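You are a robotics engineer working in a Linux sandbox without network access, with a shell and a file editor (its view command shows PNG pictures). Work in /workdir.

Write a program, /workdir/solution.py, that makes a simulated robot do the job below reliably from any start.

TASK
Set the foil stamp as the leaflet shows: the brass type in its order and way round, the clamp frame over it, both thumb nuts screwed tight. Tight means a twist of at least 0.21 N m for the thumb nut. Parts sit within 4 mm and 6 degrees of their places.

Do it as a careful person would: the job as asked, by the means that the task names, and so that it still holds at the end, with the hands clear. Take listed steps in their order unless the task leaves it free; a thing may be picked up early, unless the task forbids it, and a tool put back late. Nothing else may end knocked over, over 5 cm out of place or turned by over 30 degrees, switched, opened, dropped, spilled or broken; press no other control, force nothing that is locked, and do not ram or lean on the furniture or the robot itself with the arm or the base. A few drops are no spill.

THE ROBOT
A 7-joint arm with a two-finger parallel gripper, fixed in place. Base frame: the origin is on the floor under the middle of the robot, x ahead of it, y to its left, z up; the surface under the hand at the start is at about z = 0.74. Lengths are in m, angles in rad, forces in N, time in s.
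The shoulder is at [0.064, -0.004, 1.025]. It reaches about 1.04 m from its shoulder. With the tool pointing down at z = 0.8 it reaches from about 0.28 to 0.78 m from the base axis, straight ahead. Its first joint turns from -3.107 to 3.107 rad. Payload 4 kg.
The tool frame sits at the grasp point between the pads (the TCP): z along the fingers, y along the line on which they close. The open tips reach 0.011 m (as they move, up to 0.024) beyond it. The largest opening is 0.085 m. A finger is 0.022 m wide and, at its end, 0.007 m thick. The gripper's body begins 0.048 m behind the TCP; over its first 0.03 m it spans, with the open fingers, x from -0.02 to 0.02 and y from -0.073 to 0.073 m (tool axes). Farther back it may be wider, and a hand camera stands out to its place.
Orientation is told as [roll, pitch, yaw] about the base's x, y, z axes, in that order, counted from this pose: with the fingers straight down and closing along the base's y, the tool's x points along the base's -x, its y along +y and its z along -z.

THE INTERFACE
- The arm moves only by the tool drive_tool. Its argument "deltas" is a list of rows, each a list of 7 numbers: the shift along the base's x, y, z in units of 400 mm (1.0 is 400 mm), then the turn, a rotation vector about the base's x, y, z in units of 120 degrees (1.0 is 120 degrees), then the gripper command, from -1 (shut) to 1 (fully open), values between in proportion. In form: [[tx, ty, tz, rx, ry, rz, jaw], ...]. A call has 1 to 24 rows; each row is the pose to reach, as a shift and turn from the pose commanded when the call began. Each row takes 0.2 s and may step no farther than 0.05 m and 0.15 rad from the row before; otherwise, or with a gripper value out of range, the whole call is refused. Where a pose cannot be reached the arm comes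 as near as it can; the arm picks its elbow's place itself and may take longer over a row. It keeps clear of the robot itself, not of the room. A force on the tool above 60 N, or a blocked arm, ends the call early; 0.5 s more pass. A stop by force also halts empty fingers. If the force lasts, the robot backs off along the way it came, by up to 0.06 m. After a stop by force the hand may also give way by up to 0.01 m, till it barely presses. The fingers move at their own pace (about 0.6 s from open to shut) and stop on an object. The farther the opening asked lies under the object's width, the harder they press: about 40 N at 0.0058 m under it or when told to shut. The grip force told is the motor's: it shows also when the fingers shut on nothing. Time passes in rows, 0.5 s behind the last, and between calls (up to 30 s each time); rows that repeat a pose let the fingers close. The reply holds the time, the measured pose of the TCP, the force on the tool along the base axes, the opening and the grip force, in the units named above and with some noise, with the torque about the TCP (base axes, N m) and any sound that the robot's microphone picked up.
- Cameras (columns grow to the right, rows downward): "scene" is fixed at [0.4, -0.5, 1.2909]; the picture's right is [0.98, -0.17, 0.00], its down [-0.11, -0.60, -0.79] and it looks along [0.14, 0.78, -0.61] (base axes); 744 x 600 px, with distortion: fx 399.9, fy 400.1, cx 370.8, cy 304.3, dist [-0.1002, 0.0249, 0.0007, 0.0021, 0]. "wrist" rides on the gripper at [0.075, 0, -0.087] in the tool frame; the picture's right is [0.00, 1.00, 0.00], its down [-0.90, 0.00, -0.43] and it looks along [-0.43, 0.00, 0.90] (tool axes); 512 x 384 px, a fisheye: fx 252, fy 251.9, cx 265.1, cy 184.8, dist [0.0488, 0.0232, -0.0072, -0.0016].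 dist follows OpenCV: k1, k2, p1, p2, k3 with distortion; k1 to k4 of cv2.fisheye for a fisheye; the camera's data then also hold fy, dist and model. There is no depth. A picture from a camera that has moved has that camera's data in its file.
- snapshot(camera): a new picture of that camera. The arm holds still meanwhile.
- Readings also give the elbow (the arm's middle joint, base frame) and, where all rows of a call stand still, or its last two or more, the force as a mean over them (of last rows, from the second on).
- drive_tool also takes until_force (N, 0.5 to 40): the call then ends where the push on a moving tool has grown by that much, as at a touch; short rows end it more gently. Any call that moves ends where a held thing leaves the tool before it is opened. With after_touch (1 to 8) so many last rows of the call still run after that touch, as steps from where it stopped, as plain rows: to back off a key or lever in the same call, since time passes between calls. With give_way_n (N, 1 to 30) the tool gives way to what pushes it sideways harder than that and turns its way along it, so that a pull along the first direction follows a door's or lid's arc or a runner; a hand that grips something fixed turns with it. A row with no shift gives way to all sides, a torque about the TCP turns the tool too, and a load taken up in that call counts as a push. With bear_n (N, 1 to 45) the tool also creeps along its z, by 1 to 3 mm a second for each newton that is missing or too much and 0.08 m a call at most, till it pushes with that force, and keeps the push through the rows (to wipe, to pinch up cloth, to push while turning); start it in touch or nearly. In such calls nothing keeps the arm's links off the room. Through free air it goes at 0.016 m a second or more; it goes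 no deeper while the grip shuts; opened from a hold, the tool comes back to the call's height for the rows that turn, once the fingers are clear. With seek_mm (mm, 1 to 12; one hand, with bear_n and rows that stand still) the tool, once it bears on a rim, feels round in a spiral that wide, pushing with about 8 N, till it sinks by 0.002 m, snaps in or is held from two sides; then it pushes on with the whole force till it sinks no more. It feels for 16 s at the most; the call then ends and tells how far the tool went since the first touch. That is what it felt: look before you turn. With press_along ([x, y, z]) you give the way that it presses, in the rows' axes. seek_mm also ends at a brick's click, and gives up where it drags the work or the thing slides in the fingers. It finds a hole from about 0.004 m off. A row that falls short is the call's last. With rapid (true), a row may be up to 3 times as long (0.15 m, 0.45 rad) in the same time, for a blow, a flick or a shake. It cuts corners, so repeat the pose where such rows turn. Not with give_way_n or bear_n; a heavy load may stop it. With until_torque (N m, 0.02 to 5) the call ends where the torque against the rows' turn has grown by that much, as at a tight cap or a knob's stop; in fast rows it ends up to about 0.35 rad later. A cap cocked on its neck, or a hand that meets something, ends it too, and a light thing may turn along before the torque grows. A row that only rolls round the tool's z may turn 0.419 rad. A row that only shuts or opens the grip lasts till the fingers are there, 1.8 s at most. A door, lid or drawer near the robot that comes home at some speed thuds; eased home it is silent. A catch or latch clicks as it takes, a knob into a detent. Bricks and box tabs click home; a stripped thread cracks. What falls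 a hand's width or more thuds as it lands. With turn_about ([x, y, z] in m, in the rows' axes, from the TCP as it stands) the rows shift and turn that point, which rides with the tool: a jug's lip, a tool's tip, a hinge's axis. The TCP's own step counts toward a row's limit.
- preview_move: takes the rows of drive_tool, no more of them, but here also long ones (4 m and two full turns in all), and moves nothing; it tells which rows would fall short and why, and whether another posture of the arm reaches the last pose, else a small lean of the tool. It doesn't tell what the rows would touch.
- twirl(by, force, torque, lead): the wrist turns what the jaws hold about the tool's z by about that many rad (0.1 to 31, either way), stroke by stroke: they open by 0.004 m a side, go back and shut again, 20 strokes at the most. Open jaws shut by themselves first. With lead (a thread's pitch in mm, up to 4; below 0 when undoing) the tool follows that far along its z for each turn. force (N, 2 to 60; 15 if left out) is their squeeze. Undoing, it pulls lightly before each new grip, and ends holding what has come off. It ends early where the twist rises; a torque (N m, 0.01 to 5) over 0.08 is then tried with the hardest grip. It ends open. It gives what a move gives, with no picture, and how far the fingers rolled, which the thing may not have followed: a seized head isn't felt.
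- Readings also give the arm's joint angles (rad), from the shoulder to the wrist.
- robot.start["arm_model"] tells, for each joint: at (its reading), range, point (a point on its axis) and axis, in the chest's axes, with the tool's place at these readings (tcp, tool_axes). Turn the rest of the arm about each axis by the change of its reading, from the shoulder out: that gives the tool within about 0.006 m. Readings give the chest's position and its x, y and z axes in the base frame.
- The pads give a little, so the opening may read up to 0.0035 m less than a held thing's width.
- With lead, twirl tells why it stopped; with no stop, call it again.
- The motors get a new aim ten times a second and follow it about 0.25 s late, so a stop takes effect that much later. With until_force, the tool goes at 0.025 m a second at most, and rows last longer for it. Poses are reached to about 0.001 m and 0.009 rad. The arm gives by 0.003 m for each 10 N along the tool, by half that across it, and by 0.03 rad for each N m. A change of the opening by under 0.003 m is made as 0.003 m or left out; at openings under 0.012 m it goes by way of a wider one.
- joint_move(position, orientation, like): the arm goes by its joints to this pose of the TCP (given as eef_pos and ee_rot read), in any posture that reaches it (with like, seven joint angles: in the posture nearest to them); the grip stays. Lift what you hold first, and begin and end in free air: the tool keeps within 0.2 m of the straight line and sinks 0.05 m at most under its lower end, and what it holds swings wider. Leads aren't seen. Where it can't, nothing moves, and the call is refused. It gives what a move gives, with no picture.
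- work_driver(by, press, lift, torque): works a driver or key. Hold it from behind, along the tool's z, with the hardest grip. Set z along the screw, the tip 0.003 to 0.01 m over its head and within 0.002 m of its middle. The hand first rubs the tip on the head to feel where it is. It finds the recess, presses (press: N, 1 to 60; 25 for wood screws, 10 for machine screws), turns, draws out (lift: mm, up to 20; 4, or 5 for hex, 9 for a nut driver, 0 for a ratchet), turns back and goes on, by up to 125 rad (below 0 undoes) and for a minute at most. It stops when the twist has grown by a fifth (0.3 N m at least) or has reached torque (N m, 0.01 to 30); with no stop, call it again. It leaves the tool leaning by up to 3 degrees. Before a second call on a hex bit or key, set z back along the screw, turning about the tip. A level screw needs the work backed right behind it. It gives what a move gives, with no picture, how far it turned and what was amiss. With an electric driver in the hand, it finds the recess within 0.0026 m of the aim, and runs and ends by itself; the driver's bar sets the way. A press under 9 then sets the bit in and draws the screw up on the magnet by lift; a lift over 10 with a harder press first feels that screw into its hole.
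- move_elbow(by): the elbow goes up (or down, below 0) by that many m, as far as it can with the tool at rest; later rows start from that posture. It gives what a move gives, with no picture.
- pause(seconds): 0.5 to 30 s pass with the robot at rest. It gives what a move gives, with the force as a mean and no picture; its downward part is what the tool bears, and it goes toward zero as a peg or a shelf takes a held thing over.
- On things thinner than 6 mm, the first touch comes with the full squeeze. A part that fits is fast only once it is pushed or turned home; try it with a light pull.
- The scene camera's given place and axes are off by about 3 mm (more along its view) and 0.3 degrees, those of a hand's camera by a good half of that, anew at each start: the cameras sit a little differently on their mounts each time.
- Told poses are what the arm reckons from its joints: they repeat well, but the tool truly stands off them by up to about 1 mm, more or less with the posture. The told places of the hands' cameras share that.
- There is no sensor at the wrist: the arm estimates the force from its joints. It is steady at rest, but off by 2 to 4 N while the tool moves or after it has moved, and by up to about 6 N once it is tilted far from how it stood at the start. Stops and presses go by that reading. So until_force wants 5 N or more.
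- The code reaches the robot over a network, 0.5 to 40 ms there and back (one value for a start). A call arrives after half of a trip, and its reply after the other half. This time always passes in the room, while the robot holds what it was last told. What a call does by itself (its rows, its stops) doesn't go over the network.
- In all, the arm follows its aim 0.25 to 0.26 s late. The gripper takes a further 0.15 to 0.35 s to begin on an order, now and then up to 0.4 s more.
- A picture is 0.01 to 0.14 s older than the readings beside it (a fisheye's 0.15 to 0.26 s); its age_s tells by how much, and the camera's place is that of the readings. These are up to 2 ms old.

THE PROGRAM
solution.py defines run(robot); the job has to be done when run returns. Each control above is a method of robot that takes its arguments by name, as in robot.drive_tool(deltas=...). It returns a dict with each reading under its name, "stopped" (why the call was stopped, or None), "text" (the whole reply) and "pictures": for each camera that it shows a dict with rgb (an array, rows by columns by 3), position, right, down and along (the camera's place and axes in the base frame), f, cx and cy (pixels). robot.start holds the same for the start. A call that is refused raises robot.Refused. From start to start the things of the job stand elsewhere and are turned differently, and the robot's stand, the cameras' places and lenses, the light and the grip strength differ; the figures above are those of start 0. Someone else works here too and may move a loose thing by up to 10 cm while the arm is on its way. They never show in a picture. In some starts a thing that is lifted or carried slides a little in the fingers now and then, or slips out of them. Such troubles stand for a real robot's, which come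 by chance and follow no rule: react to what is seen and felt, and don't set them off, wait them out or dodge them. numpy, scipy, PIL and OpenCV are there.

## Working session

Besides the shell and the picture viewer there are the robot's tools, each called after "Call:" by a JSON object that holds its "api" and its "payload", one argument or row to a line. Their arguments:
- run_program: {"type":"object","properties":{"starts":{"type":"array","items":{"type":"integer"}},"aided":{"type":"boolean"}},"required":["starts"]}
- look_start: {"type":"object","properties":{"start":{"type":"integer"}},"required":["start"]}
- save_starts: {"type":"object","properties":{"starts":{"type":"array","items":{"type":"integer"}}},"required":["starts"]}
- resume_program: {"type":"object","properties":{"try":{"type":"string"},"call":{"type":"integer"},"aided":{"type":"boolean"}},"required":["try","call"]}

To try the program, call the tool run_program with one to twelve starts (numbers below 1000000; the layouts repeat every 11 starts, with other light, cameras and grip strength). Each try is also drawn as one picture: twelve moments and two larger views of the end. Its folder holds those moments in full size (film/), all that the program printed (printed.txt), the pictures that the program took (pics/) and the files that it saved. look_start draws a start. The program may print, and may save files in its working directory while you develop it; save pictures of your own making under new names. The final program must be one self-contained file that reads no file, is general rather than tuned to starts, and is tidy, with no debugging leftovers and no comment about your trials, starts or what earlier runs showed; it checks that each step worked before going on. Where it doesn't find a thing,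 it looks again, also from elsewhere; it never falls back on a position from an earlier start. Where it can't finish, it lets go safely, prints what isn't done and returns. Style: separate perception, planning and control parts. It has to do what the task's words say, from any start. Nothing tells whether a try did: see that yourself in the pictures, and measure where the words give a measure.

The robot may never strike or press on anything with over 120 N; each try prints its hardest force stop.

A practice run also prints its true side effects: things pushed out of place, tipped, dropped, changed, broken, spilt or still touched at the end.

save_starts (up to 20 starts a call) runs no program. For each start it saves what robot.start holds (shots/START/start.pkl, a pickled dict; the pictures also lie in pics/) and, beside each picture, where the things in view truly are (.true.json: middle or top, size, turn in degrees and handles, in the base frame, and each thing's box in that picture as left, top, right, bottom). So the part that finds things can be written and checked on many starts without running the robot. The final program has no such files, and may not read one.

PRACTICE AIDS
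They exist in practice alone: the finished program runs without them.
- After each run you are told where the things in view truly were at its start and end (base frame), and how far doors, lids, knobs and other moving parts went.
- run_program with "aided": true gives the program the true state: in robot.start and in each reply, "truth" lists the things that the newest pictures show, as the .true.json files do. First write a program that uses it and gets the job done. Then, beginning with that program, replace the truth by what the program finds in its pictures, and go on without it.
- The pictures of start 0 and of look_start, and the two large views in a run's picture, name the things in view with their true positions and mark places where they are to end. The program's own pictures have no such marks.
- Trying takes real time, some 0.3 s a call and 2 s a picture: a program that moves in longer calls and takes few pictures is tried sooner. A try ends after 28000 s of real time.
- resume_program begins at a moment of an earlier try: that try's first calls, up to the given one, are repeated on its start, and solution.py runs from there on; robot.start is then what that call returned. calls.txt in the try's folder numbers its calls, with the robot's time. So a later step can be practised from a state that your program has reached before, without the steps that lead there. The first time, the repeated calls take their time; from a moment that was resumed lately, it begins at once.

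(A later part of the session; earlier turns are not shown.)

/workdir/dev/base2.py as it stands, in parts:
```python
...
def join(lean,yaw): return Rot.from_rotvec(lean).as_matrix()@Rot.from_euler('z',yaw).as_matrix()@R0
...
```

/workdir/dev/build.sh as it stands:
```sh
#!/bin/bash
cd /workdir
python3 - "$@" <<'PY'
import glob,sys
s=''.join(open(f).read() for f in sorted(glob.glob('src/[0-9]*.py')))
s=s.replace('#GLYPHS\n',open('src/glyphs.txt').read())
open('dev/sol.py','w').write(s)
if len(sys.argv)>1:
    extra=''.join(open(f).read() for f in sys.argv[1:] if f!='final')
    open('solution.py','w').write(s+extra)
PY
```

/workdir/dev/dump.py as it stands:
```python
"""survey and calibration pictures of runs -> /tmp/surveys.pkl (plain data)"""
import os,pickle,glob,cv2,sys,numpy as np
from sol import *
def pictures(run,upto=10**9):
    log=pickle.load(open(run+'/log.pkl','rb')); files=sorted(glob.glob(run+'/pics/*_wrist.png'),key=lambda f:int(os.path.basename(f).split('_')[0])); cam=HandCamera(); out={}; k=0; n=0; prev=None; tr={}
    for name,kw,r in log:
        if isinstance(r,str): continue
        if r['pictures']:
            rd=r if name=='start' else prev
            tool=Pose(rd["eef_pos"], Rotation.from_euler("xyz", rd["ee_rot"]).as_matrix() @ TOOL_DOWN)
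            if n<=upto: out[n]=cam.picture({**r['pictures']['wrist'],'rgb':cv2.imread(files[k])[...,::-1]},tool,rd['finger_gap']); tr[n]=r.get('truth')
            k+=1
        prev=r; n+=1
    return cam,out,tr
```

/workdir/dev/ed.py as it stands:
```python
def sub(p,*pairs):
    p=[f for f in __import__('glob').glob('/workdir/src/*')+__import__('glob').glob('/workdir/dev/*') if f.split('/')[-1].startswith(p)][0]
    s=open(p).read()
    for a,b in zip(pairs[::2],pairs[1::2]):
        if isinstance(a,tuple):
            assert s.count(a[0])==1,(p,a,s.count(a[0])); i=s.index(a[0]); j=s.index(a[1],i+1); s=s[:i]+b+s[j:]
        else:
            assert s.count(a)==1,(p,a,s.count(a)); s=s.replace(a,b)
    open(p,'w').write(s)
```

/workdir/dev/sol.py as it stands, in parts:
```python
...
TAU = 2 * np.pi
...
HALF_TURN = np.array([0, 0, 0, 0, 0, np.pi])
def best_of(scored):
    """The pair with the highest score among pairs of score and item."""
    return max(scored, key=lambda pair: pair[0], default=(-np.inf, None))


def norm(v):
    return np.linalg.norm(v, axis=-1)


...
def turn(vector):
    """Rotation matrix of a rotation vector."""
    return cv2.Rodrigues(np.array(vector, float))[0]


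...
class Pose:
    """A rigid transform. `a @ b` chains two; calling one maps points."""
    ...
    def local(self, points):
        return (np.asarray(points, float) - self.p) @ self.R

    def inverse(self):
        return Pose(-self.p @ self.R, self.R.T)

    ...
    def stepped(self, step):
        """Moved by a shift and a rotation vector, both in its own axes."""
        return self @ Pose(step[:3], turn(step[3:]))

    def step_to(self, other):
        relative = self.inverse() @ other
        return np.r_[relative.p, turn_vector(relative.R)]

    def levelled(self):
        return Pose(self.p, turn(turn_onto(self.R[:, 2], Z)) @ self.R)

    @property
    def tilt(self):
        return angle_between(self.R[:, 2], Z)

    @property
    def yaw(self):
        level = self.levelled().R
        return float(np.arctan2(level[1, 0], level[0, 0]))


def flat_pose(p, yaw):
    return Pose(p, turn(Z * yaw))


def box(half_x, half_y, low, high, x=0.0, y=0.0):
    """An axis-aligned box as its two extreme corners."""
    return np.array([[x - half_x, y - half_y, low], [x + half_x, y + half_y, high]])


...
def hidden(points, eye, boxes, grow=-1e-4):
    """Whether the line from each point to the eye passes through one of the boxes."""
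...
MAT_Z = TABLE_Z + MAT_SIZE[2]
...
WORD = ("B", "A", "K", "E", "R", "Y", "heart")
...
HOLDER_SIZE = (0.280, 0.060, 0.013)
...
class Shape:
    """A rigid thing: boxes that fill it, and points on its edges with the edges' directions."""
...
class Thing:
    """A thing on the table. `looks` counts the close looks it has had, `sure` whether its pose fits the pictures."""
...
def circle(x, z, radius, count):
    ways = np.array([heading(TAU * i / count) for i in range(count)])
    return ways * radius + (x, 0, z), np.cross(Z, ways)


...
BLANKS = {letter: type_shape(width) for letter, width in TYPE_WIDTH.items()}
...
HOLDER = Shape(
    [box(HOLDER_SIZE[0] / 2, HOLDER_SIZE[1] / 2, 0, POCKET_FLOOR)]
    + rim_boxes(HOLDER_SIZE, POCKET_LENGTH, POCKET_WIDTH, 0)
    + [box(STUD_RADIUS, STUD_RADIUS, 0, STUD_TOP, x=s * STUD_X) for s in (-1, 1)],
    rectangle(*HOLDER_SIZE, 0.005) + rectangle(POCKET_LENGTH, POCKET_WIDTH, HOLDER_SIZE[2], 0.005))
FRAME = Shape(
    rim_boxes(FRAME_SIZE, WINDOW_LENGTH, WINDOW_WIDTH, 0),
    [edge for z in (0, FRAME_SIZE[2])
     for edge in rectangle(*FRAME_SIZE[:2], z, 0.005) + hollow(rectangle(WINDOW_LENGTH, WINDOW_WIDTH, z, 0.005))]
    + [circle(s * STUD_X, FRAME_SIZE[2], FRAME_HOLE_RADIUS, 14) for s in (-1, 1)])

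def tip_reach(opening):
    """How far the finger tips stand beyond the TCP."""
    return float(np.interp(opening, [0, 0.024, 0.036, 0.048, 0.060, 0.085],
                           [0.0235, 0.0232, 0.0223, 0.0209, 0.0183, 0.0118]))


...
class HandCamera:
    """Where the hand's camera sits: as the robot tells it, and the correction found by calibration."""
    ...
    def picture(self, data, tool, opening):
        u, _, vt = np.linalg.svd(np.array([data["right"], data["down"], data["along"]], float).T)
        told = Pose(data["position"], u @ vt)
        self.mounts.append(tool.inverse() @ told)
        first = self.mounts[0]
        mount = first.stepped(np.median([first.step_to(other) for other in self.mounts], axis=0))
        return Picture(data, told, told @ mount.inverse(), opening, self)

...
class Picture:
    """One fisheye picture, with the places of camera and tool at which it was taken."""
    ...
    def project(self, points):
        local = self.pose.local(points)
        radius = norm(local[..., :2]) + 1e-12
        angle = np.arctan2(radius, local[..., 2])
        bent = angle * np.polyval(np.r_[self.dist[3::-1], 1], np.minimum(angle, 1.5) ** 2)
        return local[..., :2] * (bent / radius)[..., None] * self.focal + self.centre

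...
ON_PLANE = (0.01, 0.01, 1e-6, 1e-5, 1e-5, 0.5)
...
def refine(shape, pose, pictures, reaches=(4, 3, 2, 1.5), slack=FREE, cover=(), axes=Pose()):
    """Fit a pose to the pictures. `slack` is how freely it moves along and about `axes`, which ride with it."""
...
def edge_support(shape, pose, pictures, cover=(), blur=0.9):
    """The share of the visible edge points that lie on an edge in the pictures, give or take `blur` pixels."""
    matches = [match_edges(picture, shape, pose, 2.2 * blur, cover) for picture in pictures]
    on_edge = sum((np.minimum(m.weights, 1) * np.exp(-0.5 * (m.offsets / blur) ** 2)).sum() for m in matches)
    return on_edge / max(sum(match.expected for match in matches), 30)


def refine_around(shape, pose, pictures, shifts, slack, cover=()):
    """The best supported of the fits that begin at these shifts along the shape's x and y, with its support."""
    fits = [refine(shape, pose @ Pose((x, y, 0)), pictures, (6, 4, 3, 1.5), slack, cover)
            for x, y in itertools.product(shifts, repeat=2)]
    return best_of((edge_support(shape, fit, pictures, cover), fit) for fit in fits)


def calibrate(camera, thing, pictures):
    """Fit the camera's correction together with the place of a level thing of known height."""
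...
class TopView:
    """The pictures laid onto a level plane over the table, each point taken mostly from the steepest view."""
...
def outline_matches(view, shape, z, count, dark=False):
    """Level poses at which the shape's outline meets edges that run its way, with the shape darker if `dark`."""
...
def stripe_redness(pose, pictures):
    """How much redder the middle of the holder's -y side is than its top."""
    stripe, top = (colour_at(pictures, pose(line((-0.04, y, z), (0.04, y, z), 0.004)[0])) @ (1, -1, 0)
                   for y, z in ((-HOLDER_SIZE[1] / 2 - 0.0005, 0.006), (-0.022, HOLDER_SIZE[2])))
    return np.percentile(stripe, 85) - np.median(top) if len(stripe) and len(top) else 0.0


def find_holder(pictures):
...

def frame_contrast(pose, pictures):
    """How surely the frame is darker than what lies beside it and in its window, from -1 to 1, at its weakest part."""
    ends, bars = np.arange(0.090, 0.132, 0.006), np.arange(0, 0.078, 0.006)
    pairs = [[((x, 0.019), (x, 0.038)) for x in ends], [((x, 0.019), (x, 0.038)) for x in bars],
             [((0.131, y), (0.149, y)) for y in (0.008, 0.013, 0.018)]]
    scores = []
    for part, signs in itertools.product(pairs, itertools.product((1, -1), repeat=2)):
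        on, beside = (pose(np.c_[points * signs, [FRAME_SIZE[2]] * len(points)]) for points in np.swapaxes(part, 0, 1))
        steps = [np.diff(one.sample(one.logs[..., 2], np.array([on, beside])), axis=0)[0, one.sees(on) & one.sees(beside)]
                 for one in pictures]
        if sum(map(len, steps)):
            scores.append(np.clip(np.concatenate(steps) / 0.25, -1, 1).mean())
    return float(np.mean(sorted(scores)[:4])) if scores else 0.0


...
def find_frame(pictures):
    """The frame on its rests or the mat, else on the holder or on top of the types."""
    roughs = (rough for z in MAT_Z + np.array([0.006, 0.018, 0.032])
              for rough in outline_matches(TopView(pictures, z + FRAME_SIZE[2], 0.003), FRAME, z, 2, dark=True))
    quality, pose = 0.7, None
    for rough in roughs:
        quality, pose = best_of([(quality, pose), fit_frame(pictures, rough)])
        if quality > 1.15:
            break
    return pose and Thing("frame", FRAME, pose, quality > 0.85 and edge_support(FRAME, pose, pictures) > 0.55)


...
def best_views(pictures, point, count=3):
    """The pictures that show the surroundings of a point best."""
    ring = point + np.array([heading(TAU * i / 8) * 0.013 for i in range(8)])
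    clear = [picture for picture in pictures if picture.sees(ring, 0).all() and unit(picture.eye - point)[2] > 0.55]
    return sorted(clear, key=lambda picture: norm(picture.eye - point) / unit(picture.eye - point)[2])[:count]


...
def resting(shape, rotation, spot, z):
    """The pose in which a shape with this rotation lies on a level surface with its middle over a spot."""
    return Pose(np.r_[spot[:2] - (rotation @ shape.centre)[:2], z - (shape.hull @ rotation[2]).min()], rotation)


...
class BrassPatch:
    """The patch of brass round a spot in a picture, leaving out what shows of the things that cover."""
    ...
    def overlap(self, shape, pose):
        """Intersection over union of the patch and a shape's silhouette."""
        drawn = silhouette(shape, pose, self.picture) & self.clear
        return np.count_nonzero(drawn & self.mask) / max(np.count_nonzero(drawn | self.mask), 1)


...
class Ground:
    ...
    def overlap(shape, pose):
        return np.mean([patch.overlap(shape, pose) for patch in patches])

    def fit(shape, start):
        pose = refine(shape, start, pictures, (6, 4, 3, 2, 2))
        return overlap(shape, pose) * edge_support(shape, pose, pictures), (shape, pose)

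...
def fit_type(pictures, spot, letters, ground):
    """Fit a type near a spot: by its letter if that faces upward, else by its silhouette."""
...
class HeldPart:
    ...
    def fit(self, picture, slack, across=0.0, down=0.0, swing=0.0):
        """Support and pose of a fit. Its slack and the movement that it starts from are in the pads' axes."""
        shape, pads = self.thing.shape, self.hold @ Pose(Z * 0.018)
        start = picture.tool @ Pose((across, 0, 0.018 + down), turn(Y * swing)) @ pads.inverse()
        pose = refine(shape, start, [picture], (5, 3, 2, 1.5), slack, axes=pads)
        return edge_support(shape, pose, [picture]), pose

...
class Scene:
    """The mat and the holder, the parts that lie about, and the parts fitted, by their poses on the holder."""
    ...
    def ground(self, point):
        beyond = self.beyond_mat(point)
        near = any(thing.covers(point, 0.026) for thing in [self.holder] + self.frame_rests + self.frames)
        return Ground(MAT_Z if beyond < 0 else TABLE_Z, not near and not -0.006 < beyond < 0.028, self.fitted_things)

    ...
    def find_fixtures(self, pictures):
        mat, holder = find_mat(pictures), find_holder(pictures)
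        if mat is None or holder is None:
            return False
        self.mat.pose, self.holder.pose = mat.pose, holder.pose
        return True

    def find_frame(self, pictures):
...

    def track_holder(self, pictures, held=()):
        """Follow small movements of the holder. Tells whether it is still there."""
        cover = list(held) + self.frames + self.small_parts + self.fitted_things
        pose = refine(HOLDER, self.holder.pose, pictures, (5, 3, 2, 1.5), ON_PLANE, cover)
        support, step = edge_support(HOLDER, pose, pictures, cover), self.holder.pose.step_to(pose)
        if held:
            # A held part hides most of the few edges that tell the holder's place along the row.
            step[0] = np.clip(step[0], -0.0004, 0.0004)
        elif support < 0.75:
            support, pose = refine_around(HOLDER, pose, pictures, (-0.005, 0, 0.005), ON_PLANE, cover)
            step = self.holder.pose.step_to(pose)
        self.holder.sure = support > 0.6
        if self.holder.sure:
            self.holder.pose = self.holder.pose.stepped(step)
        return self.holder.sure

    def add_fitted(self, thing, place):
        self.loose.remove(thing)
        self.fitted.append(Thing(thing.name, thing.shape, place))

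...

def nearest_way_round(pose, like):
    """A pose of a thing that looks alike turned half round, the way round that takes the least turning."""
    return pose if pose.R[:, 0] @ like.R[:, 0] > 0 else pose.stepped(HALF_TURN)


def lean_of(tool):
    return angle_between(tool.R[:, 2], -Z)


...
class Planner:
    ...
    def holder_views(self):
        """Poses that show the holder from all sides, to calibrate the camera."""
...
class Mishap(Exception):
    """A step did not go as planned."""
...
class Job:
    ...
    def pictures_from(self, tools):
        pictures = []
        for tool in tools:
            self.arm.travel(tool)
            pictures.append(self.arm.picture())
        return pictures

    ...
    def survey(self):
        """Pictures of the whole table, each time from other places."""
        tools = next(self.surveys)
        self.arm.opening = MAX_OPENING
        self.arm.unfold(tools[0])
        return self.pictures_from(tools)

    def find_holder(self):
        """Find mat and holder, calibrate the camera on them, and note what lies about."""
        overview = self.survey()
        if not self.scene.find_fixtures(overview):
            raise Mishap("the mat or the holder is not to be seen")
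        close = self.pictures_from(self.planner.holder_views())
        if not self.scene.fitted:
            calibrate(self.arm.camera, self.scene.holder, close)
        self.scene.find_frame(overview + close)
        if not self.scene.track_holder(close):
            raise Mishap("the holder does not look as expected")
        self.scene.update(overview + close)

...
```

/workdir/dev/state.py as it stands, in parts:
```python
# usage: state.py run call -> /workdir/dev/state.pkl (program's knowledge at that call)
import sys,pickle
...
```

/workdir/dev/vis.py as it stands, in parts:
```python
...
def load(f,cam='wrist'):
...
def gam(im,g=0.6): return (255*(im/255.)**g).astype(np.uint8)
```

```bash
cd /workdir && ls runs | tail -4 && head -8 runs/026_start1009/calls.txt && sed -n '383,394p' runs/026_start1009/calls.txt && ./py - <<'E'
import pickle
log=pickle.load(open('/workdir/runs/026_start1009/log.pkl','rb'))
for n,k,r in log[:5]:
    print(n,{a:r[a] for a in ('time','eef_pos','finger_gap','grasp_force','stopped') if a in r})
E
grep -h "measure_fitted" runs/025_start1009/trace.txt | cut -c1-80 | tail -9; tail -5 runs/026_start1009/trace.txt | cut -c1-200
```

```text
023_start1010
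024_start1009
025_start1009
026_start1009
1 1.3 s drive_tool
2 11.8 s joint_move
3 12.9 s drive_tool
4 14.0 s pause
5 14.0 s snapshot
6 16.4 s drive_tool
7 17.4 s pause
8 17.4 s snapshot
383 542.2 s snapshot
384 543.8 s drive_tool
385 544.9 s pause
386 544.9 s snapshot
387 546.5 s drive_tool
388 547.3 s drive_tool
389 549.2 s drive_tool
390 550.2 s pause
391 550.3 s snapshot
392 551.4 s drive_tool
393 553.4 s drive_tool
394 554.5 s drive_tool
start {'time': 546.5, 'eef_pos': [0.6423, -0.0005, 0.8028], 'finger_gap': 0.048, 'grasp_force': 35.7, 'stopped': None}
drive_tool {'time': 547.3, 'eef_pos': [0.6423, -0.0005, 0.8029], 'finger_gap': 0.048, 'grasp_force': 36.5, 'stopped': None}
drive_tool {'time': 549.2, 'eef_pos': [0.5364, -0.0002, 0.7953], 'finger_gap': 0.048, 'grasp_force': 36.5, 'stopped': None}
pause {'time': 550.2, 'eef_pos': [0.5365, 0.0001, 0.7957], 'finger_gap': 0.048, 'grasp_force': 35.8, 'stopped': None}
snapshot {'stopped': None}
[358 t=502] measure_fitted heart True [-0.17  0.25]
[367 t=518] measure_fitted B True [-1.06 -0.52]
[367 t=518] measure_fitted A True [-0.41 -0.5 ]
[367 t=518] measure_fitted K True [-0.43 -0.33]
[367 t=518] measure_fitted E True [-0.21 -0.35]
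[367 t=518] measure_fitted R True [-0.48  0.2 ]
[367 t=518] measure_fitted Y True [-1.79  0.69]
[367 t=518] measure_fitted heart True [-0.73  0.15]
[398 t=560] measure_fitted frame True [0.22 0.06]
[194 t=1220] twirl 1 0.42 -> (0.017, True) strokes 2 z 0.7924 the twist at the wrist rose to the torque asked for
[195 t=1233] twirl 1 0.23 -> (0.017, True) strokes 2 z 0.7925 the twist at the wrist rose to the torque asked for
[205 t=1245] track_holder True d[0.6 0.2 0.0]r[-0.0 0.0 -0.1] sup 0.95
[205 t=1245] measure_nut True 19.01232984031878 [([0.766, 0.779], 128.0), ([0.766, 0.779], -141.0)]
[206 t=1247] cpu 11
```

Call:
{"api": "resume_program", "payload": {
  "try": "023_start1009",
  "call": 389,
  "aided": true
}}

```text
start 1009: the program ran to its end; ended at 1189 s after 167 calls; force stops 0; side effects: none; picture: runs/027_start1009/film.png
truly, at the start (base frame, m): brass heart type middle [0.708, 0.058, 0.76], turned 147.0 degrees; brass y type middle [0.676, 0.383, 0.752], turned 125.0 degrees; brass r type middle [0.58, -0.222, 0.76], turned -40.0 degrees; brass e type middle [0.488, 0.207, 0.76], turned -174.0 degrees; brass k type middle [0.704, -0.237, 0.76], turned 89.0 degrees; brass a type middle [0.735, -0.017, 0.76], turned 145.0 degrees; brass b type middle [0.602, 0.334, 0.76], turned 106.0 degrees; clamp frame middle [0.537, 0.0, 0.758], turned -90.0 degrees; thumb nut middle [0.474, -0.374, 0.746], turned -28.0 degrees; thumb nut middle [0.361, -0.273, 0.746], turned -57.0 degrees
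truly, at the end (base frame, m): brass heart type middle [0.642, 0.065, 0.768], turned -91.0 degrees; brass y type middle [0.642, 0.038, 0.768], turned -90.0 degrees; brass r type middle [0.642, 0.016, 0.768], turned -90.0 degrees; brass e type middle [0.642, -0.004, 0.768], turned -90.0 degrees; brass k type middle [0.642, -0.024, 0.768], turned -90.0 degrees; brass a type middle [0.641, -0.048, 0.768], turned -90.0 degrees; brass b type middle [0.642, -0.07, 0.768], turned -90.0 degrees; clamp frame middle [0.643, -0.001, 0.764], turned -90.0 degrees; thumb nut middle [0.642, -0.12, 0.772], turned 140.0 degrees; thumb nut middle [0.642, 0.12, 0.772], turned -161.0 degrees; type holder middle [0.642, 0.0, 0.763], turned -90.0 degrees; type work board middle [0.622, 0.0, 0.748], turned -90.0 degrees; foil stamp leaflet middle [0.891, -0.01, 0.873], turned -88.0 degrees
The stamp is set and both thumb nuts are tight.
```

```bash
cd /workdir && cut -c1-200 runs/027_start1009/trace.txt | grep -v "measure_fitted . True" | head -40
```

```text
[4 t=552] look_in_hand frame d[0.6 -0.1 0.0]r[0.0 -0.0 -0.3] sup 0.76 err[ 0.1  0.2 -1.1] yaw0.1 tilt0/0
[6 t=555] lower -0.5 d[-0.3 -0.2 0.5]r[-0.0 -0.0 0.1] F[-0.3, 0.0, 1.7]
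[8 t=557] put_down at [536.5   -0.02 755.89] tilt 0
[15 t=568] track_holder True d[0.3 0.2 0.0]r[-0.0 -0.0 -0.1] sup 0.94
[23 t=583] track_holder True d[-0.2 -0.1 0.0]r[-0.0 -0.0 0.0] sup 0.95
[23 t=583] measure_fitted heart True [-1.48 -0.23]
[31 t=599] track_holder True d[-0.1 -0.1 0.0]r[0.0 -0.0 0.0] sup 0.95
[31 t=599] measure_fitted heart True [-1.19 -0.16]
[39 t=612] move_elbow  [0.124, 0.616, 0.223, 1.691, -0.171, 0.853, -1.4] None
[41 t=613] examine frame?(537,0) -> frame(537,0)err[-0.4  0.2  0.8] yaw0.1 tilt0/0
[44 t=618] confirm frame True d[0.2 -0.1 -0.0]r[0.0 0.0 -0.0] sup 0.84 err[-0.3  0.3  0.8] yaw0.1 tilt0/0
[49 t=623] look_in_hand frame d[0.2 0.4 -0.0]r[-0.0 -0.0 0.3] sup 0.75 err[-0.5  0.7  0.5] yaw0.2 tilt0/0
[50 t=624] pick frame True lean 0 gap 0.048 grip 36.4 q[0.136, 0.724, 0.208, 1.745, -0.208, 0.688, -1.393]
[53 t=627] look_in_hand frame d[-0.0 -0.3 -0.3]r[-0.0 -0.2 -0.1] sup 0.75 err[0.  0.  0.1] yaw0.1 tilt0/0
[53 t=627] track_holder True d[0.0 0.2 0.0]r[0.0 -0.0 -0.0] sup 0.87
[56 t=630] look_in_hand frame d[0.0 0.2 -1.0]r[0.0 0.1 0.0] sup 0.74 err[-0.6 -0.  -0.9] yaw0.1 tilt0/0
[62 t=639] lower 0.8 d[0.1 -0.5 -0.8]r[0.2 -0.2 0.1] F[0.1, -0.2, 1.0]
[71 t=651] track_holder True d[-0.0 0.1 0.0]r[-0.0 -0.0 0.0] sup 0.96
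[71 t=651] measure_fitted frame True [0.12 0.88]
[82 t=668] examine nut?(474,-374) -> nut(473,-373) err[-0.5  0.7  0.2] yaw0.0 tilt0/0
[85 t=672] confirm nut True d[0.0 0.2 0.0]r[0.0 -0.0 -0.0] sup 0.75 err[-0.5  1.   0.2] yaw0.0 tilt0/0
[90 t=677] look_in_hand nut d[-0.2 0.7 0.0]r[0.0 0.0 -0.0] sup 0.84 err[-0.4  0.5  0.1] yaw0.0 tilt0/1
[91 t=678] pick nut True lean 0 gap 0.0281 grip 36.8 q[-0.609, 0.874, 0.22, 1.428, -0.213, 0.866, -0.681]
[95 t=686] look_in_hand nut d[-0.0 -0.0 -0.0]r[0.0 -0.0 0.0] sup 0.84 err[ 0.2 -0.3 -0.4] yaw0.0 tilt0/0
[95 t=686] track_holder True d[0.0 0.1 -0.0]r[0.0 -0.0 -0.1] sup 0.97
[100 t=694] lower -0.2 d[0.2 0.3 0.2]r[0.2 0.0 0.1] F[0.3, -0.9, 5.8]
[101 t=745] twirl 13.5 0.23 -> (13.509, False) strokes 5 z 0.7978 None
[103 t=807] twirl 13.5 0.23 -> (13.509, False) strokes 5 z 0.7954 None
[105 t=875] twirl 13.5 0.23 -> (10.996, True) strokes 6 z 0.7934 the twist at the wrist rose to the torque asked for
[107 t=888] twirl 1 0.42 -> (0.017, True) strokes 2 z 0.7928 the twist at the wrist rose to the torque asked for
[108 t=901] twirl 1 0.23 -> (0.017, True) strokes 2 z 0.7930 the twist at the wrist rose to the torque asked for
[118 t=915] track_holder True d[-0.4 -0.6 0.0]r[-0.0 0.0 0.1] sup 0.92
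[118 t=915] measure_nut True 18.801923583353016 [([0.766, 0.779], 139.0), ([0.74, 0.752], -57.0)]
[129 t=930] examine nut?(364,-273) -> nut(361,-273) err[-0.1 -0.1  0.2] yaw0.0 tilt0/0
[133 t=937] confirm nut True d[-0.3 -0.1 0.0]r[-0.0 0.0 -0.0] sup 0.91 err[-0.4 -0.2  0.2] yaw0.0 tilt0/0
[138 t=942] look_in_hand nut d[0.3 -0.3 0.0]r[0.0 0.0 -0.0] sup 0.92 err[-0.1  0.1  0.2] yaw0.0 tilt0/1
[139 t=943] pick nut True lean 0 gap 0.0281 grip 37.4 q[-0.764, 0.642, -0.028, 1.99, 0.026, 0.51, 0.717]
[143 t=949] look_in_hand nut d[0.0 0.0 0.1]r[0.0 0.0 0.0] sup 0.84 err[-0.4  0.6  0.2] yaw0.0 tilt0/1
[143 t=949] track_holder True d[0.0 0.4 0.0]r[-0.0 -0.0 -0.1] sup 0.98
[148 t=957] lower -0.0 d[-0.6 -0.3 0.0]r[-0.1 0.0 -0.3] F[1.1, -0.8, 1.7]
```

```bash
cd /workdir && cat > dev/h1.py <<'E'
import sys,json,pickle,cv2,numpy as np,time
from sol import *
import sol
np.set_printoptions(suppress=True,precision=2,linewidth=200)
st=pickle.load(open('/workdir/dev/state.pkl','rb'))
cam=HandCamera(); cam.correction=Pose(*st['corr']); cam.mounts=[Pose(*p) for p in st['mounts']]
def pic(n,op=.085):
    d=json.load(open(f'/workdir/runs/023_start1009/pics/{n:03d}_wrist.json')); d['rgb']=cv2.imread(f'/workdir/runs/023_start1009/pics/{n:03d}_wrist.png')[...,::-1]
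    u,_,vt=np.linalg.svd(np.array([d['right'],d['down'],d['along']]).T); told=Pose(d['position'],u@vt)
    return Picture(d,told,told@cam.mounts[0].inverse(),op,cam)
def scene():
    s=Scene(); s.mat.pose=Pose(*st['mat']); s.holder.pose=Pose(*st['holder'])
    s.fitted=[Thing(t[0],eval(t[1]),Pose(*t[2])) for t in st['fitted']]; return s
if __name__=='__main__':
  for name,P,true in (('frame on',[pic(435),pic(441)],.6592),('row',[pic(408,.035),pic(412,.035)],.6418)):
    print(name)
    for dx in np.arange(-24,25,3):
        s=scene(); s.holder.pose.p[0]=true+dx*1e-3
        if name=='frame on': s.loose=[Thing('frame',FRAME,resting(FRAME,s.holder.pose.R,s.holder.pose.p,MAT_Z))]
        ok=s.track_holder(P); print('  ',dx,ok,(s.holder.pose.p[:2]-(true,0))*1e3,round(edge_support(HOLDER,s.holder.pose,P,s.frames+s.fitted_things),2))
    t=time.time(); h=find_holder(P); print('find',h and (h.pose.p*1e3,np.degrees(h.pose.yaw)),time.time()-t)
  P=[pic(n) for n in (435,438,441)]; h=find_holder(P); print('find',h and (h.pose.p*1e3,np.degrees(h.pose.yaw)))
  for pose in outline_matches(TopView(P, MAT_Z + HOLDER_SIZE[2], 0.003), HOLDER, MAT_Z, 8):
        pose = refine(HOLDER, pose, P, (5, 3, 2), ON_PLANE); print(pose.p*1e3,round(np.degrees(pose.yaw)),round(edge_support(HOLDER,pose,P,blur=1.5),2),[round(stripe_redness(o,P),2) for o in (pose,pose.stepped(HALF_TURN))])
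E
./py dev/h1.py
```

```text
frame on
   -24 False [-24.    -0.37] 0.42
   -21 False [-21.    -0.37] 0.19
   -18 False [-18.    -0.37] 0.2
   -15 False [-15.    -0.37] 0.26
   -12 False [-12.    -0.37] 0.33
   -9 True [-0.48 -3.5 ] 0.7
   -6 True [-0.5  -0.71] 0.72
   -3 True [-0.5  -0.68] 0.72
   0 True [-0.56 -0.68] 0.72
   3 True [-0.55 -0.69] 0.72
   6 True [-0.55 -0.69] 0.72
   9 True [ 6.7  -0.67] 0.63
   12 True [6.69 0.72] 0.63
   15 False [15.   -0.37] 0.13
   18 False [18.   -0.37] 0.3
   21 False [21.   -0.37] 0.22
   24 False [24.   -0.37] 0.14
find None 0.4613513946533203
row
   -24 False [-24.    -0.37] 0.24
   -21 False [-21.    -0.37] 0.22
   -18 False [-18.    -0.37] 0.31
   -15 False [-15.    -0.37] 0.24
   -12 True [-12.82  -0.29] 0.53
   -9 True [-12.82  -0.28] 0.53
   -6 True [ 0.   -0.67] 0.92
   -3 True [ 0.   -0.45] 0.92
   0 True [-0.01 -0.4 ] 0.92
   3 True [-0.04 -0.41] 0.92
   6 True [-0.06 -0.26] 0.92
   9 False [ 9.   -0.37] 0.22
   12 False [12.   -0.37] 0.54
   15 False [15.   -0.37] 0.29
   18 False [18.   -0.37] 0.23
   21 False [21.   -0.37] 0.17
   24 False [24.   -0.37] 0.31
find (array([594.16, -23.3 , 748.  ]), np.float64(90.4275082725524)) 0.31552958488464355
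find None
[665.91  -0.34 748.  ] 90 0.56 [np.float64(-0.11), np.float64(0.09)]
[666.08 -29.03 748.  ] 90 0.51 [np.float64(-0.11), np.float64(0.08)]
[665.33 -53.3  748.  ] 91 0.41 [np.float64(-0.12), np.float64(0.07)]
[661.29  49.8  748.  ] 93 0.43 [np.float64(-0.04), np.float64(0.03)]
[798.86   6.39 748.  ] 91 0.49 [np.float64(0.02), np.float64(-0.03)]
[798.75  28.91 748.  ] 91 0.48 [np.float64(0.05), np.float64(-0.03)]
[799.03  -8.5  748.  ] 91 0.49 [np.float64(0.01), np.float64(-0.03)]
[799.5  -27.07 748.  ] 91 0.49 [np.float64(0.01), np.float64(-0.02)]
```

```bash
cd /workdir && cat > /tmp/e16.py <<'E'
import sys; sys.path.insert(0,'/workdir/dev')
from ed import sub
sub('50_',('def nearest_way_round(pose, like):','def lean_of(tool):'),'')
sub('10_','''def box(half_x''','''def nearest_way_round(pose, like):
    """A pose of a thing that looks alike turned half round, the way round that takes the least turning."""
    return pose if pose.R[:, 0] @ like.R[:, 0] > 0 else pose.stepped(HALF_TURN)


def box(half_x''')
sub('20_','''def tip_reach(opening):''','''def holder_with(types):
    """The holder and the letters of the types set in it as one shape."""
    boxes = [*HOLDER.boxes] + [one + part.pose.p for part in types for one in part.shape.boxes]
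    letters = [(part.pose(part.shape.points[part.shape.is_marking]), part.shape.tangents[part.shape.is_marking])
               for part in types]
    return Shape(boxes, [(HOLDER.points, HOLDER.tangents)], letters)


def tip_reach(opening):''')
sub('40_','''def frame_contrast(pose, pictures):''','''def find_pushed_holder(pictures, before, types):
    """The pose of the holder, with the types set in it, after it may have been pushed from where it was."""
    shape, view = holder_with(types), TopView(pictures, MAT_Z + HOLDER_SIZE[2], 0.003)
    starts = [nearest_way_round(pose, before) for pose in outline_matches(view, HOLDER, MAT_Z, 8)
              if norm(pose.p - before.p) < 0.12]
    return best_of(refine_around(shape, start, pictures, (-0.006, 0, 0.006), ON_PLANE) for start in [before] + starts)[1]


def frame_contrast(pose, pictures):''',
('    def track_holder(self','    def add_fitted'),'''    def fit_holder(self, start, pictures, held=()):
        """Support and pose of the holder near a pose."""
        cover = [*held, *self.frames, *self.small_parts, *self.fitted_at(start)]
        pose = refine(HOLDER, start, pictures, (5, 3, 2, 1.5), ON_PLANE, cover)
        return edge_support(HOLDER, pose, pictures, cover), pose

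    def track_holder(self, pictures, held=()):
        """Follow the holder's movements. Tells whether it was seen."""
        before = self.holder.pose
        support, pose = self.fit_holder(before, pictures, held)
        if held:
            # A held part hides most of the few edges that tell the holder's place along the row.
            along = before.local(pose.p)[0]
            pose = pose @ Pose(X * (np.clip(along, -0.0004, 0.0004) - along))
        elif support < 0.8:
            types = [part for part in self.fitted if part.name in WORD]
            support, pose = self.fit_holder(find_pushed_holder(pictures, before, types), pictures)
        self.holder.sure = support > 0.6
        if self.holder.sure:
            self.holder.pose = pose
        return self.holder.sure

''',
'''    @property
    def fitted_things(self):
        return [Thing(part.name, part.shape, self.holder.pose @ part.pose) for part in self.fitted]
''','''    def fitted_at(self, holder_pose):
        return [Thing(part.name, part.shape, holder_pose @ part.pose) for part in self.fitted]

    @property
    def fitted_things(self):
        return self.fitted_at(self.holder.pose)
''')
sub('80_',('    def find_holder(self):','        self.scene.find_frame(overview + close)'),'''    def find_holder(self):
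        """Find the holder and note what lies about. While it is bare, the camera is calibrated on it."""
        overview, bare = self.survey(), not self.scene.fitted
        if bare and not self.scene.find_fixtures(overview):
            raise Mishap("the mat or the holder is not to be seen")
        close = self.pictures_from(self.planner.holder_views())
        if bare:
            calibrate(self.arm.camera, self.scene.holder, close)
''')
E
python3 /tmp/e16.py && dev/build.sh && cat > dev/h2.py <<'E'
from h1 import *
r=np.random.default_rng(1)
for name,P,true,n in (('frame on',[pic(435),pic(441)],.6592,7),('row',[pic(408,.035),pic(412,.035)],.6418,7),('row, 3 known',[pic(408,.035),pic(412,.035)],.6418,3)):
    print(name); out=[]; t=time.time()
    for k in range(16):
        s=scene(); s.fitted=s.fitted[:n]; amp=(.012,.03,.07)[k%3]
        s.holder.pose=flat_pose((true+r.uniform(-amp,amp),r.uniform(-amp,amp),MAT_Z),s.holder.pose.yaw+r.uniform(-amp,amp)*5)
        if name=='frame on': s.loose=[Thing('frame',FRAME,resting(FRAME,s.holder.pose.R,s.holder.pose.p,MAT_Z))]
        ok=s.track_holder(P); out.append(f"{'ok' if ok else 'NO'}{np.round((s.holder.pose.p[:2]-(true,0))*1e3,1)}")
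    print(' '.join(out),(time.time()-t)/16)
E
./py dev/h2.py
```

```text
frame on
ok[-0.6  0.7] ok[-0.6  0.7] ok[-0.6  0.7] ok[-0.6  0.7] ok[-0.6  0.7] ok[-0.6  0.7] ok[-0.6  0.7] ok[-0.6  0.7] ok[-0.6  0.7] ok[-0.6  0.7] ok[-0.6  0.7] ok[-0.6  0.7] ok[-0.6  0.7] ok[-0.6  0.7] ok[-0.6  0.7] ok[-0.6  0.7] 6.056038588285446
row
ok[-0.  -0.4] ok[-0.  -0.4] ok[-0.  -0.4] ok[-0.  -0.4] ok[-0.  -0.4] ok[-0.  -0.4] ok[-0.  -0.4] ok[-0.  -0.4] ok[-0.  -0.4] ok[-0.  -0.4] ok[-0.  -0.4] ok[-0.  -0.4] ok[-0.  -0.4] ok[-0.  -0.4] ok[-0.  -0.4] ok[-0.  -0.4] 5.613767087459564
row, 3 known
ok[-0.   0.8] ok[-0.   0.8] ok[-0.   0.8] ok[-0.   0.8] ok[-0.   0.8] ok[-0.   0.8] ok[-0.   0.8] ok[-0.   0.8] ok[-0.   0.8] ok[-0.   0.7] ok[-0.   0.8] ok[-0.   0.8] ok[-0.   0.8] ok[-0.   0.8] ok[-0.   0.8] ok[ 0.  -4.1] 3.096479758620262
```

```bash
cd /workdir && cat dev/n9.py dev/n10.py; ls /tmp/drops
```

```text
from dump import *
import re,sys,vis
os.makedirs('/tmp/drops',exist_ok=True)
run=sys.argv[1]; T=open(run+'/trace.txt').read().split('\n')
drops=[(int(m[1]),m[2]) for l in T for m in [re.match(r'\[(\d+) t=\d+\] CHAOS drop (\w+)',l)] if m and m[2] in WORD]
if drops:
    cam,ps,tr=pictures(run,drops[-1][0]+45)
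    first=[ps[k] for k in sorted(ps)][1:12]; sc=Scene(); sc.find_fixtures(first[:5]); sc.calibrate(cam,first[5:]); sc.find_frame(first)
    for n,name in drops:
        ends=[int(m[1]) for l in T for m in [re.match(r'\[(\d+) t=\d+\] examine',l)] if m and n<int(m[1])<n+45]
        stop=min([int(m[1]) for l in T for m in [re.match(r'\[(\d+) t=\d+\] confirm',l)] if m and n<int(m[1])]+[10**9])
        groups=[[k for k in ps if k<=e][-3:] for e in ends if e<stop]
        t=[x for k in groups[0] for x in tr[k] or [] if f'brass {name.lower()} ' in x['name']]
        if not t: continue
        t=t[0]; sc.fitted=[Thing(l,TYPES[l],type_place(l)) for l in WORD[:WORD.index(name)]]
        for g in groups:
            for k in g: ps[k].rgb=ps[k].rgb.astype(np.float32)
        pickle.dump((sc,name,t,[[ps[k] for k in g] for g in groups[:3]],run),open(f'/tmp/drops/{os.path.basename(run)}_{name}.pkl','wb'))
        print(run,name,np.round(sc.holder.pose.local(t['centre'])*1e3),t['tilt'],len(groups))
from dump import *
import vis,sys
rows=[]
for f in sys.argv[1:]:
    sc,name,t,groups,run=pickle.load(open('/tmp/drops/'+f+'.pkl','rb')); row=[]
    for p in groups[0]:
        c=p.project(np.array(t['centre'])); o=np.round(c).astype(int)-60
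        def crop(im): return cv2.resize(cv2.copyMakeBorder(im,99,99,99,99,0)[o[1]+99:o[1]+219,o[0]+99:o[0]+219],None,fx=2,fy=2,interpolation=cv2.INTER_CUBIC)
        row.append(vis.gam(np.clip(crop(p.rgb),0,255),.7)); b=BrassPatch(p,np.array(t['centre']),sc.fitted_things)
        row.append(np.clip(crop(np.dstack([is_brass(p.logs)*255.,b.mask*255.,b.clear*120.])),0,255).astype(np.uint8))
    rows.append(np.hstack(row))
cv2.imwrite('/tmp/n1.png',np.vstack(rows)[...,::-1])
020_start133_heart.pkl
020_start145_heart.pkl
022_start211_A.pkl
022_start211_K.pkl
022_start212_A.pkl
022_start212_K.pkl
022_start213_E.pkl
022_start214_A.pkl
022_start214_K.pkl
022_start215_A.pkl
022_start216_A.pkl
022_start216_K.pkl
022_start217_A.pkl
022_start217_K.pkl
022_start218_A.pkl
022_start218_K.pkl
022_start219_A.pkl
022_start220_A.pkl
022_start220_K.pkl
```

```bash
cd /workdir && cat > dev/b1.py <<'E'
from sol import *
import sol,pickle,glob,sys,os,time
np.set_printoptions(suppress=True,precision=2,linewidth=200)
Q={}
_b=sol.best_of
def bo(s):
    r=_b(s); Q['last']=r[0]; return r
sol.best_of=bo
for f in sorted(glob.glob('/tmp/drops/*.pkl')):
    if sys.argv[1:] and not any(a in f for a in sys.argv[1:]): continue
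    sc,name,t,groups,run=pickle.load(open(f,'rb')); c=np.array(t['centre']); out=[]
    for g in groups:
        v=best_views(g,c,4)
        if len(v)<2: out.append('few'); continue
        t0=time.time(); spot=c+(.003,-.002,0); fit=fit_type(v,spot,sc.unset_letters,sc.ground(spot))
        e=(fit.pose(fit.shape.centre+Z*.00135)-c)*1e3
        out.append(f"{fit.name}{'' if fit.sure else '?'} q{Q['last']:.2f} e{np.round(e,1)} t{np.degrees(fit.pose.tilt):.0f} {time.time()-t0:.0f}s")
    print(os.path.basename(f)[:-4],np.round(sc.holder.pose.local(c)*1e3),t['tilt'],' | '.join(out),flush=True)
E
./py dev/b1.py
```

```text
020_start133_heart [-53.  54.  12.] 0 heart q1.82 e[ 0.6 -0.8  0.2] t0 0s
020_start145_heart [-72.   4.  27.] 73 brass q0.65 e[-0.7 -0.4  0.8] t73 4s | brass q0.61 e[-0.7 -0.2  0.5] t73 2s | brass? q0.42 e[-0.7 -1.5 -1. ] t21 10s
022_start211_A [ 57. -67.  12.] 180 brass q0.84 e[-0.6 -0.1 -0.3] t180 3s | brass q0.85 e[-0.4 -0.3 -0.1] t180 2s | brass q0.81 e[-0.5  0.1 -0.5] t180 2s
022_start211_K [ 90. -15.  25.] 0 K q1.77 e[ 0.5 -0.5  0.7] t0 1s | K q1.80 e[ 0.4 -0.8  0.5] t1 1s
022_start212_A [-5.  2. 22.] 106 brass q0.69 e[ 0.9 -0.2  0.7] t106 5s
022_start212_K [131.  55.  14.] 106 brass q0.76 e[ 0.2 -0.5  0.8] t106 1s | brass q0.73 e[ 0.2 -0.6  0.7] t106 1s | brass q0.77 e[ 0.  -0.7  1.4] t105 1s
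022_start213_E [-45. -24.  25.] 0 E q1.86 e[-0.5 -0.3  0.4] t0 1s | E q1.88 e[-0.6 -0.3  0.7] t1 1s
022_start214_A [ 27. -18.  27.] 106 brass q0.70 e[-1.7  1.2  1. ] t105 5s
022_start214_K [ 15. -66.  12.] 180 brass q0.75 e[-0.9  0.4  0.6] t179 2s | brass q0.76 e[-1.1  0.1  0.6] t179 2s | brass q0.75 e[-1.1  0.4  0.5] t179 2s
022_start215_A [63.  1. 43.] 0 A q1.70 e[ 0.2 -0.7  1.1] t1 1s | brass? q0.25 e[ 1.6 -1.3  0.5] t121 10s | A q1.71 e[ 0.1 -0.5  1. ] t0 1s
022_start216_A [18.  1. 22.] 106 brass q0.61 e[ 0.3 -0.9  0.1] t108 5s
022_start216_K [98. -7. 25.] 0 K q1.79 e[ 0.4 -1.3  0.7] t1 1s | K q1.72 e[ 0.7 -1.3  0.6] t0 1s | K q1.75 e[ 0.7 -1.5  0.5] t1 1s
022_start217_A [ 31. -52.  12.] 180 brass q0.74 e[ 0.4  0.8 -0.4] t180 3s | brass q0.78 e[ 0.1  0.9 -0.5] t180 3s | brass q0.72 e[ 0.2  0.7 -0.3] t180 3s
022_start217_K [99. 22. 25.] 0 K q1.80 e[0.  0.2 0.4] t0 1s | K q1.76 e[-0.   0.3  0.3] t0 1s | K q1.76 e[0.  0.2 0.6] t0 1s
022_start218_A [-3. -0. 20.] 180 brass q0.77 e[-0.1  0.  -0. ] t179 3s
022_start218_K [181. -12.  14.] 106 brass q0.68 e[-0.3 -0.3  0.3] t106 1s
022_start219_A [ 46. -10.  25.] 107 brass? q0.35 e[-1.9  3.8 -7.2] t156 9s | brass? q0.33 e[-0.8  5.5 -2.8] t35 9s | brass? q0.37 e[-1.4  3.1 -4.5] t143 9s
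022_start220_A [ 44. -11.  26.] 104 brass? q0.36 e[-1.7  0.7 -6.4] t156 10s | brass? q0.31 e[-0.1 -0.8 -0.6] t109 10s | brass? q0.36 e[-2.9  1.7  0. ] t161 10s
022_start220_K [90. 69. 11.] 90 brass q0.68 e[-1.8 -1.   3.9] t84 1s | brass q0.69 e[-0.9 -0.4  0.3] t89 1s | brass q0.81 e[-1.  -0.2  0.4] t89 1s
```

```bash
cd /workdir && cat dev/vis.py | head -30; cat > dev/b2.py <<'E'
from sol import *
import sol,pickle,sys,vis
np.set_printoptions(suppress=True,precision=2,linewidth=200)
rows=[]
for f in sys.argv[1:]:
    sc,name,t,groups,run=pickle.load(open('/tmp/drops/'+f+'.pkl','rb')); c=np.array(t['centre']); v=best_views(groups[0],c,4); sh=BLANKS[name]
    pat=[BrassPatch(p,c,sc.fitted_things) for p in v]; r=np.random.default_rng(0); fits=[]
    for k in range(400):
        R=turn(Z*r.uniform(0,TAU))@turn(X*np.radians(t['tilt']))@turn(Z*(r.integers(4)*np.pi/2+r.normal(0,.25)))
        p=Pose(c-R@(sh.centre+Z*.00135),R); o=np.mean([b.overlap(sh,p) for b in pat]); fits.append((o,p))
    fits.sort(key=lambda x:-x[0]); res=[]
    for o,p in fits[:30]:
        q=refine(sh,p,v,(3,2,2),cover=sc.fitted_things); res.append((np.mean([b.overlap(sh,q) for b in pat]),edge_support(sh,q,v,sc.fitted_things),edge_support(sh,q,v),q,o))
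    res.sort(key=lambda x:-x[0]*x[1])
    for a,b,b2,q,o in res[:4]: print(f,round(o,2),round(a,2),round(b,2),round(b2,2),(q(sh.centre+Z*.00135)-c)*1e3,np.degrees(q.tilt).round())
    row=[];q=res[0][3]
    for p in v:
        o=np.round(p.project(c)).astype(int)-50; K=3
        im=vis.gam(np.clip(cv2.resize(cv2.copyMakeBorder(p.rgb,99,99,99,99,0)[o[1]+99:o[1]+199,o[0]+99:o[0]+199],None,fx=K,fy=K,interpolation=cv2.INTER_CUBIC),0,255),.6).copy(); im2=im.copy()
        for x in (p.project(q(sh.points[~hidden(sh.points,q.local(p.eye),sh.boxes)]))-o+.5)*K: cv2.circle(im2,tuple(int(a) for a in x),1,(255,0,0),-1)
        row+=[im,im2]
    rows.append(np.hstack(row+[row[0]*0]*(6-len(row))))
cv2.imwrite('/tmp/n1.png',np.vstack(rows)[...,::-1])
E
./py dev/b2.py 022_start219_A 022_start220_A
```

```text
import numpy as np, cv2, pickle
def load(f,cam='wrist'):
    r=pickle.load(open(f,'rb')); return r['pictures'][cam]
def axes(c):
    M=np.array([c['right'],c['down'],c['along']],float); u,s,v=np.linalg.svd(M); return u@v
def project(c,P):
    X=(np.asarray(P,float)-c['position'])@axes(c).T
    k=c['dist']
    if c['model']=='fisheye':
        r=np.hypot(X[...,0],X[...,1])+1e-12; t=np.arctan2(r,X[...,2]); t2=t*t
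        s=t*(1+t2*(k[0]+t2*(k[1]+t2*(k[2]+t2*k[3]))))/r
        x,y=X[...,0]*s,X[...,1]*s
    else:
        a,b=X[...,0]/X[...,2],X[...,1]/X[...,2]; r2=a*a+b*b; g=1+r2*(k[0]+r2*(k[1]+r2*k[4]))
        x=a*g+2*k[2]*a*b+k[3]*(r2+2*a*a); y=b*g+k[2]*(r2+2*b*b)+2*k[3]*a*b
    return np.stack([c['f']*x+c['cx'],c['fy']*y+c['cy']],-1)
def rect(c,o,u,v,hw,hh,res):
    a=np.arange(-hw,hw+1e-9,res); b=np.arange(hh,-hh-1e-9,-res)
    P=np.asarray(o)+a[None,:,None]*np.asarray(u)+b[:,None,None]*np.asarray(v)
    uv=project(c,P).astype(np.float32)
    return cv2.remap(c['rgb'],uv[...,0],uv[...,1],cv2.INTER_CUBIC)
def save(f,im): cv2.imwrite(f,np.ascontiguousarray(im[...,::-1]))
def grid(ims,n):
    ims=list(ims)
    while len(ims)%n: ims.append(np.zeros_like(ims[0]))
    return np.vstack([np.hstack(ims[i:i+n]) for i in range(0,len(ims),n)])
def gam(im,g=0.6): return (255*(im/255.)**g).astype(np.uint8)
022_start219_A 0.82 0.83 0.79 0.78 [ 0.47 -0.5   0.37] 108.0
022_start219_A 0.77 0.83 0.77 0.76 [ 0.54 -0.46  0.35] 108.0
022_start219_A 0.77 0.83 0.76 0.76 [ 0.55 -0.46  0.34] 108.0
022_start219_A 0.77 0.83 0.75 0.75 [ 0.57 -0.43  0.22] 108.0
022_start220_A 0.83 0.85 0.77 0.77 [-0.49 -0.61 -0.  ] 105.0
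022_start220_A 0.81 0.84 0.77 0.76 [-0.49 -0.57 -0.02] 104.0
022_start220_A 0.76 0.76 0.48 0.49 [-0.46  0.2   0.13] 103.0
022_start220_A 0.77 0.77 0.47 0.47 [ 0.38  0.23 -0.7 ] 104.0
```

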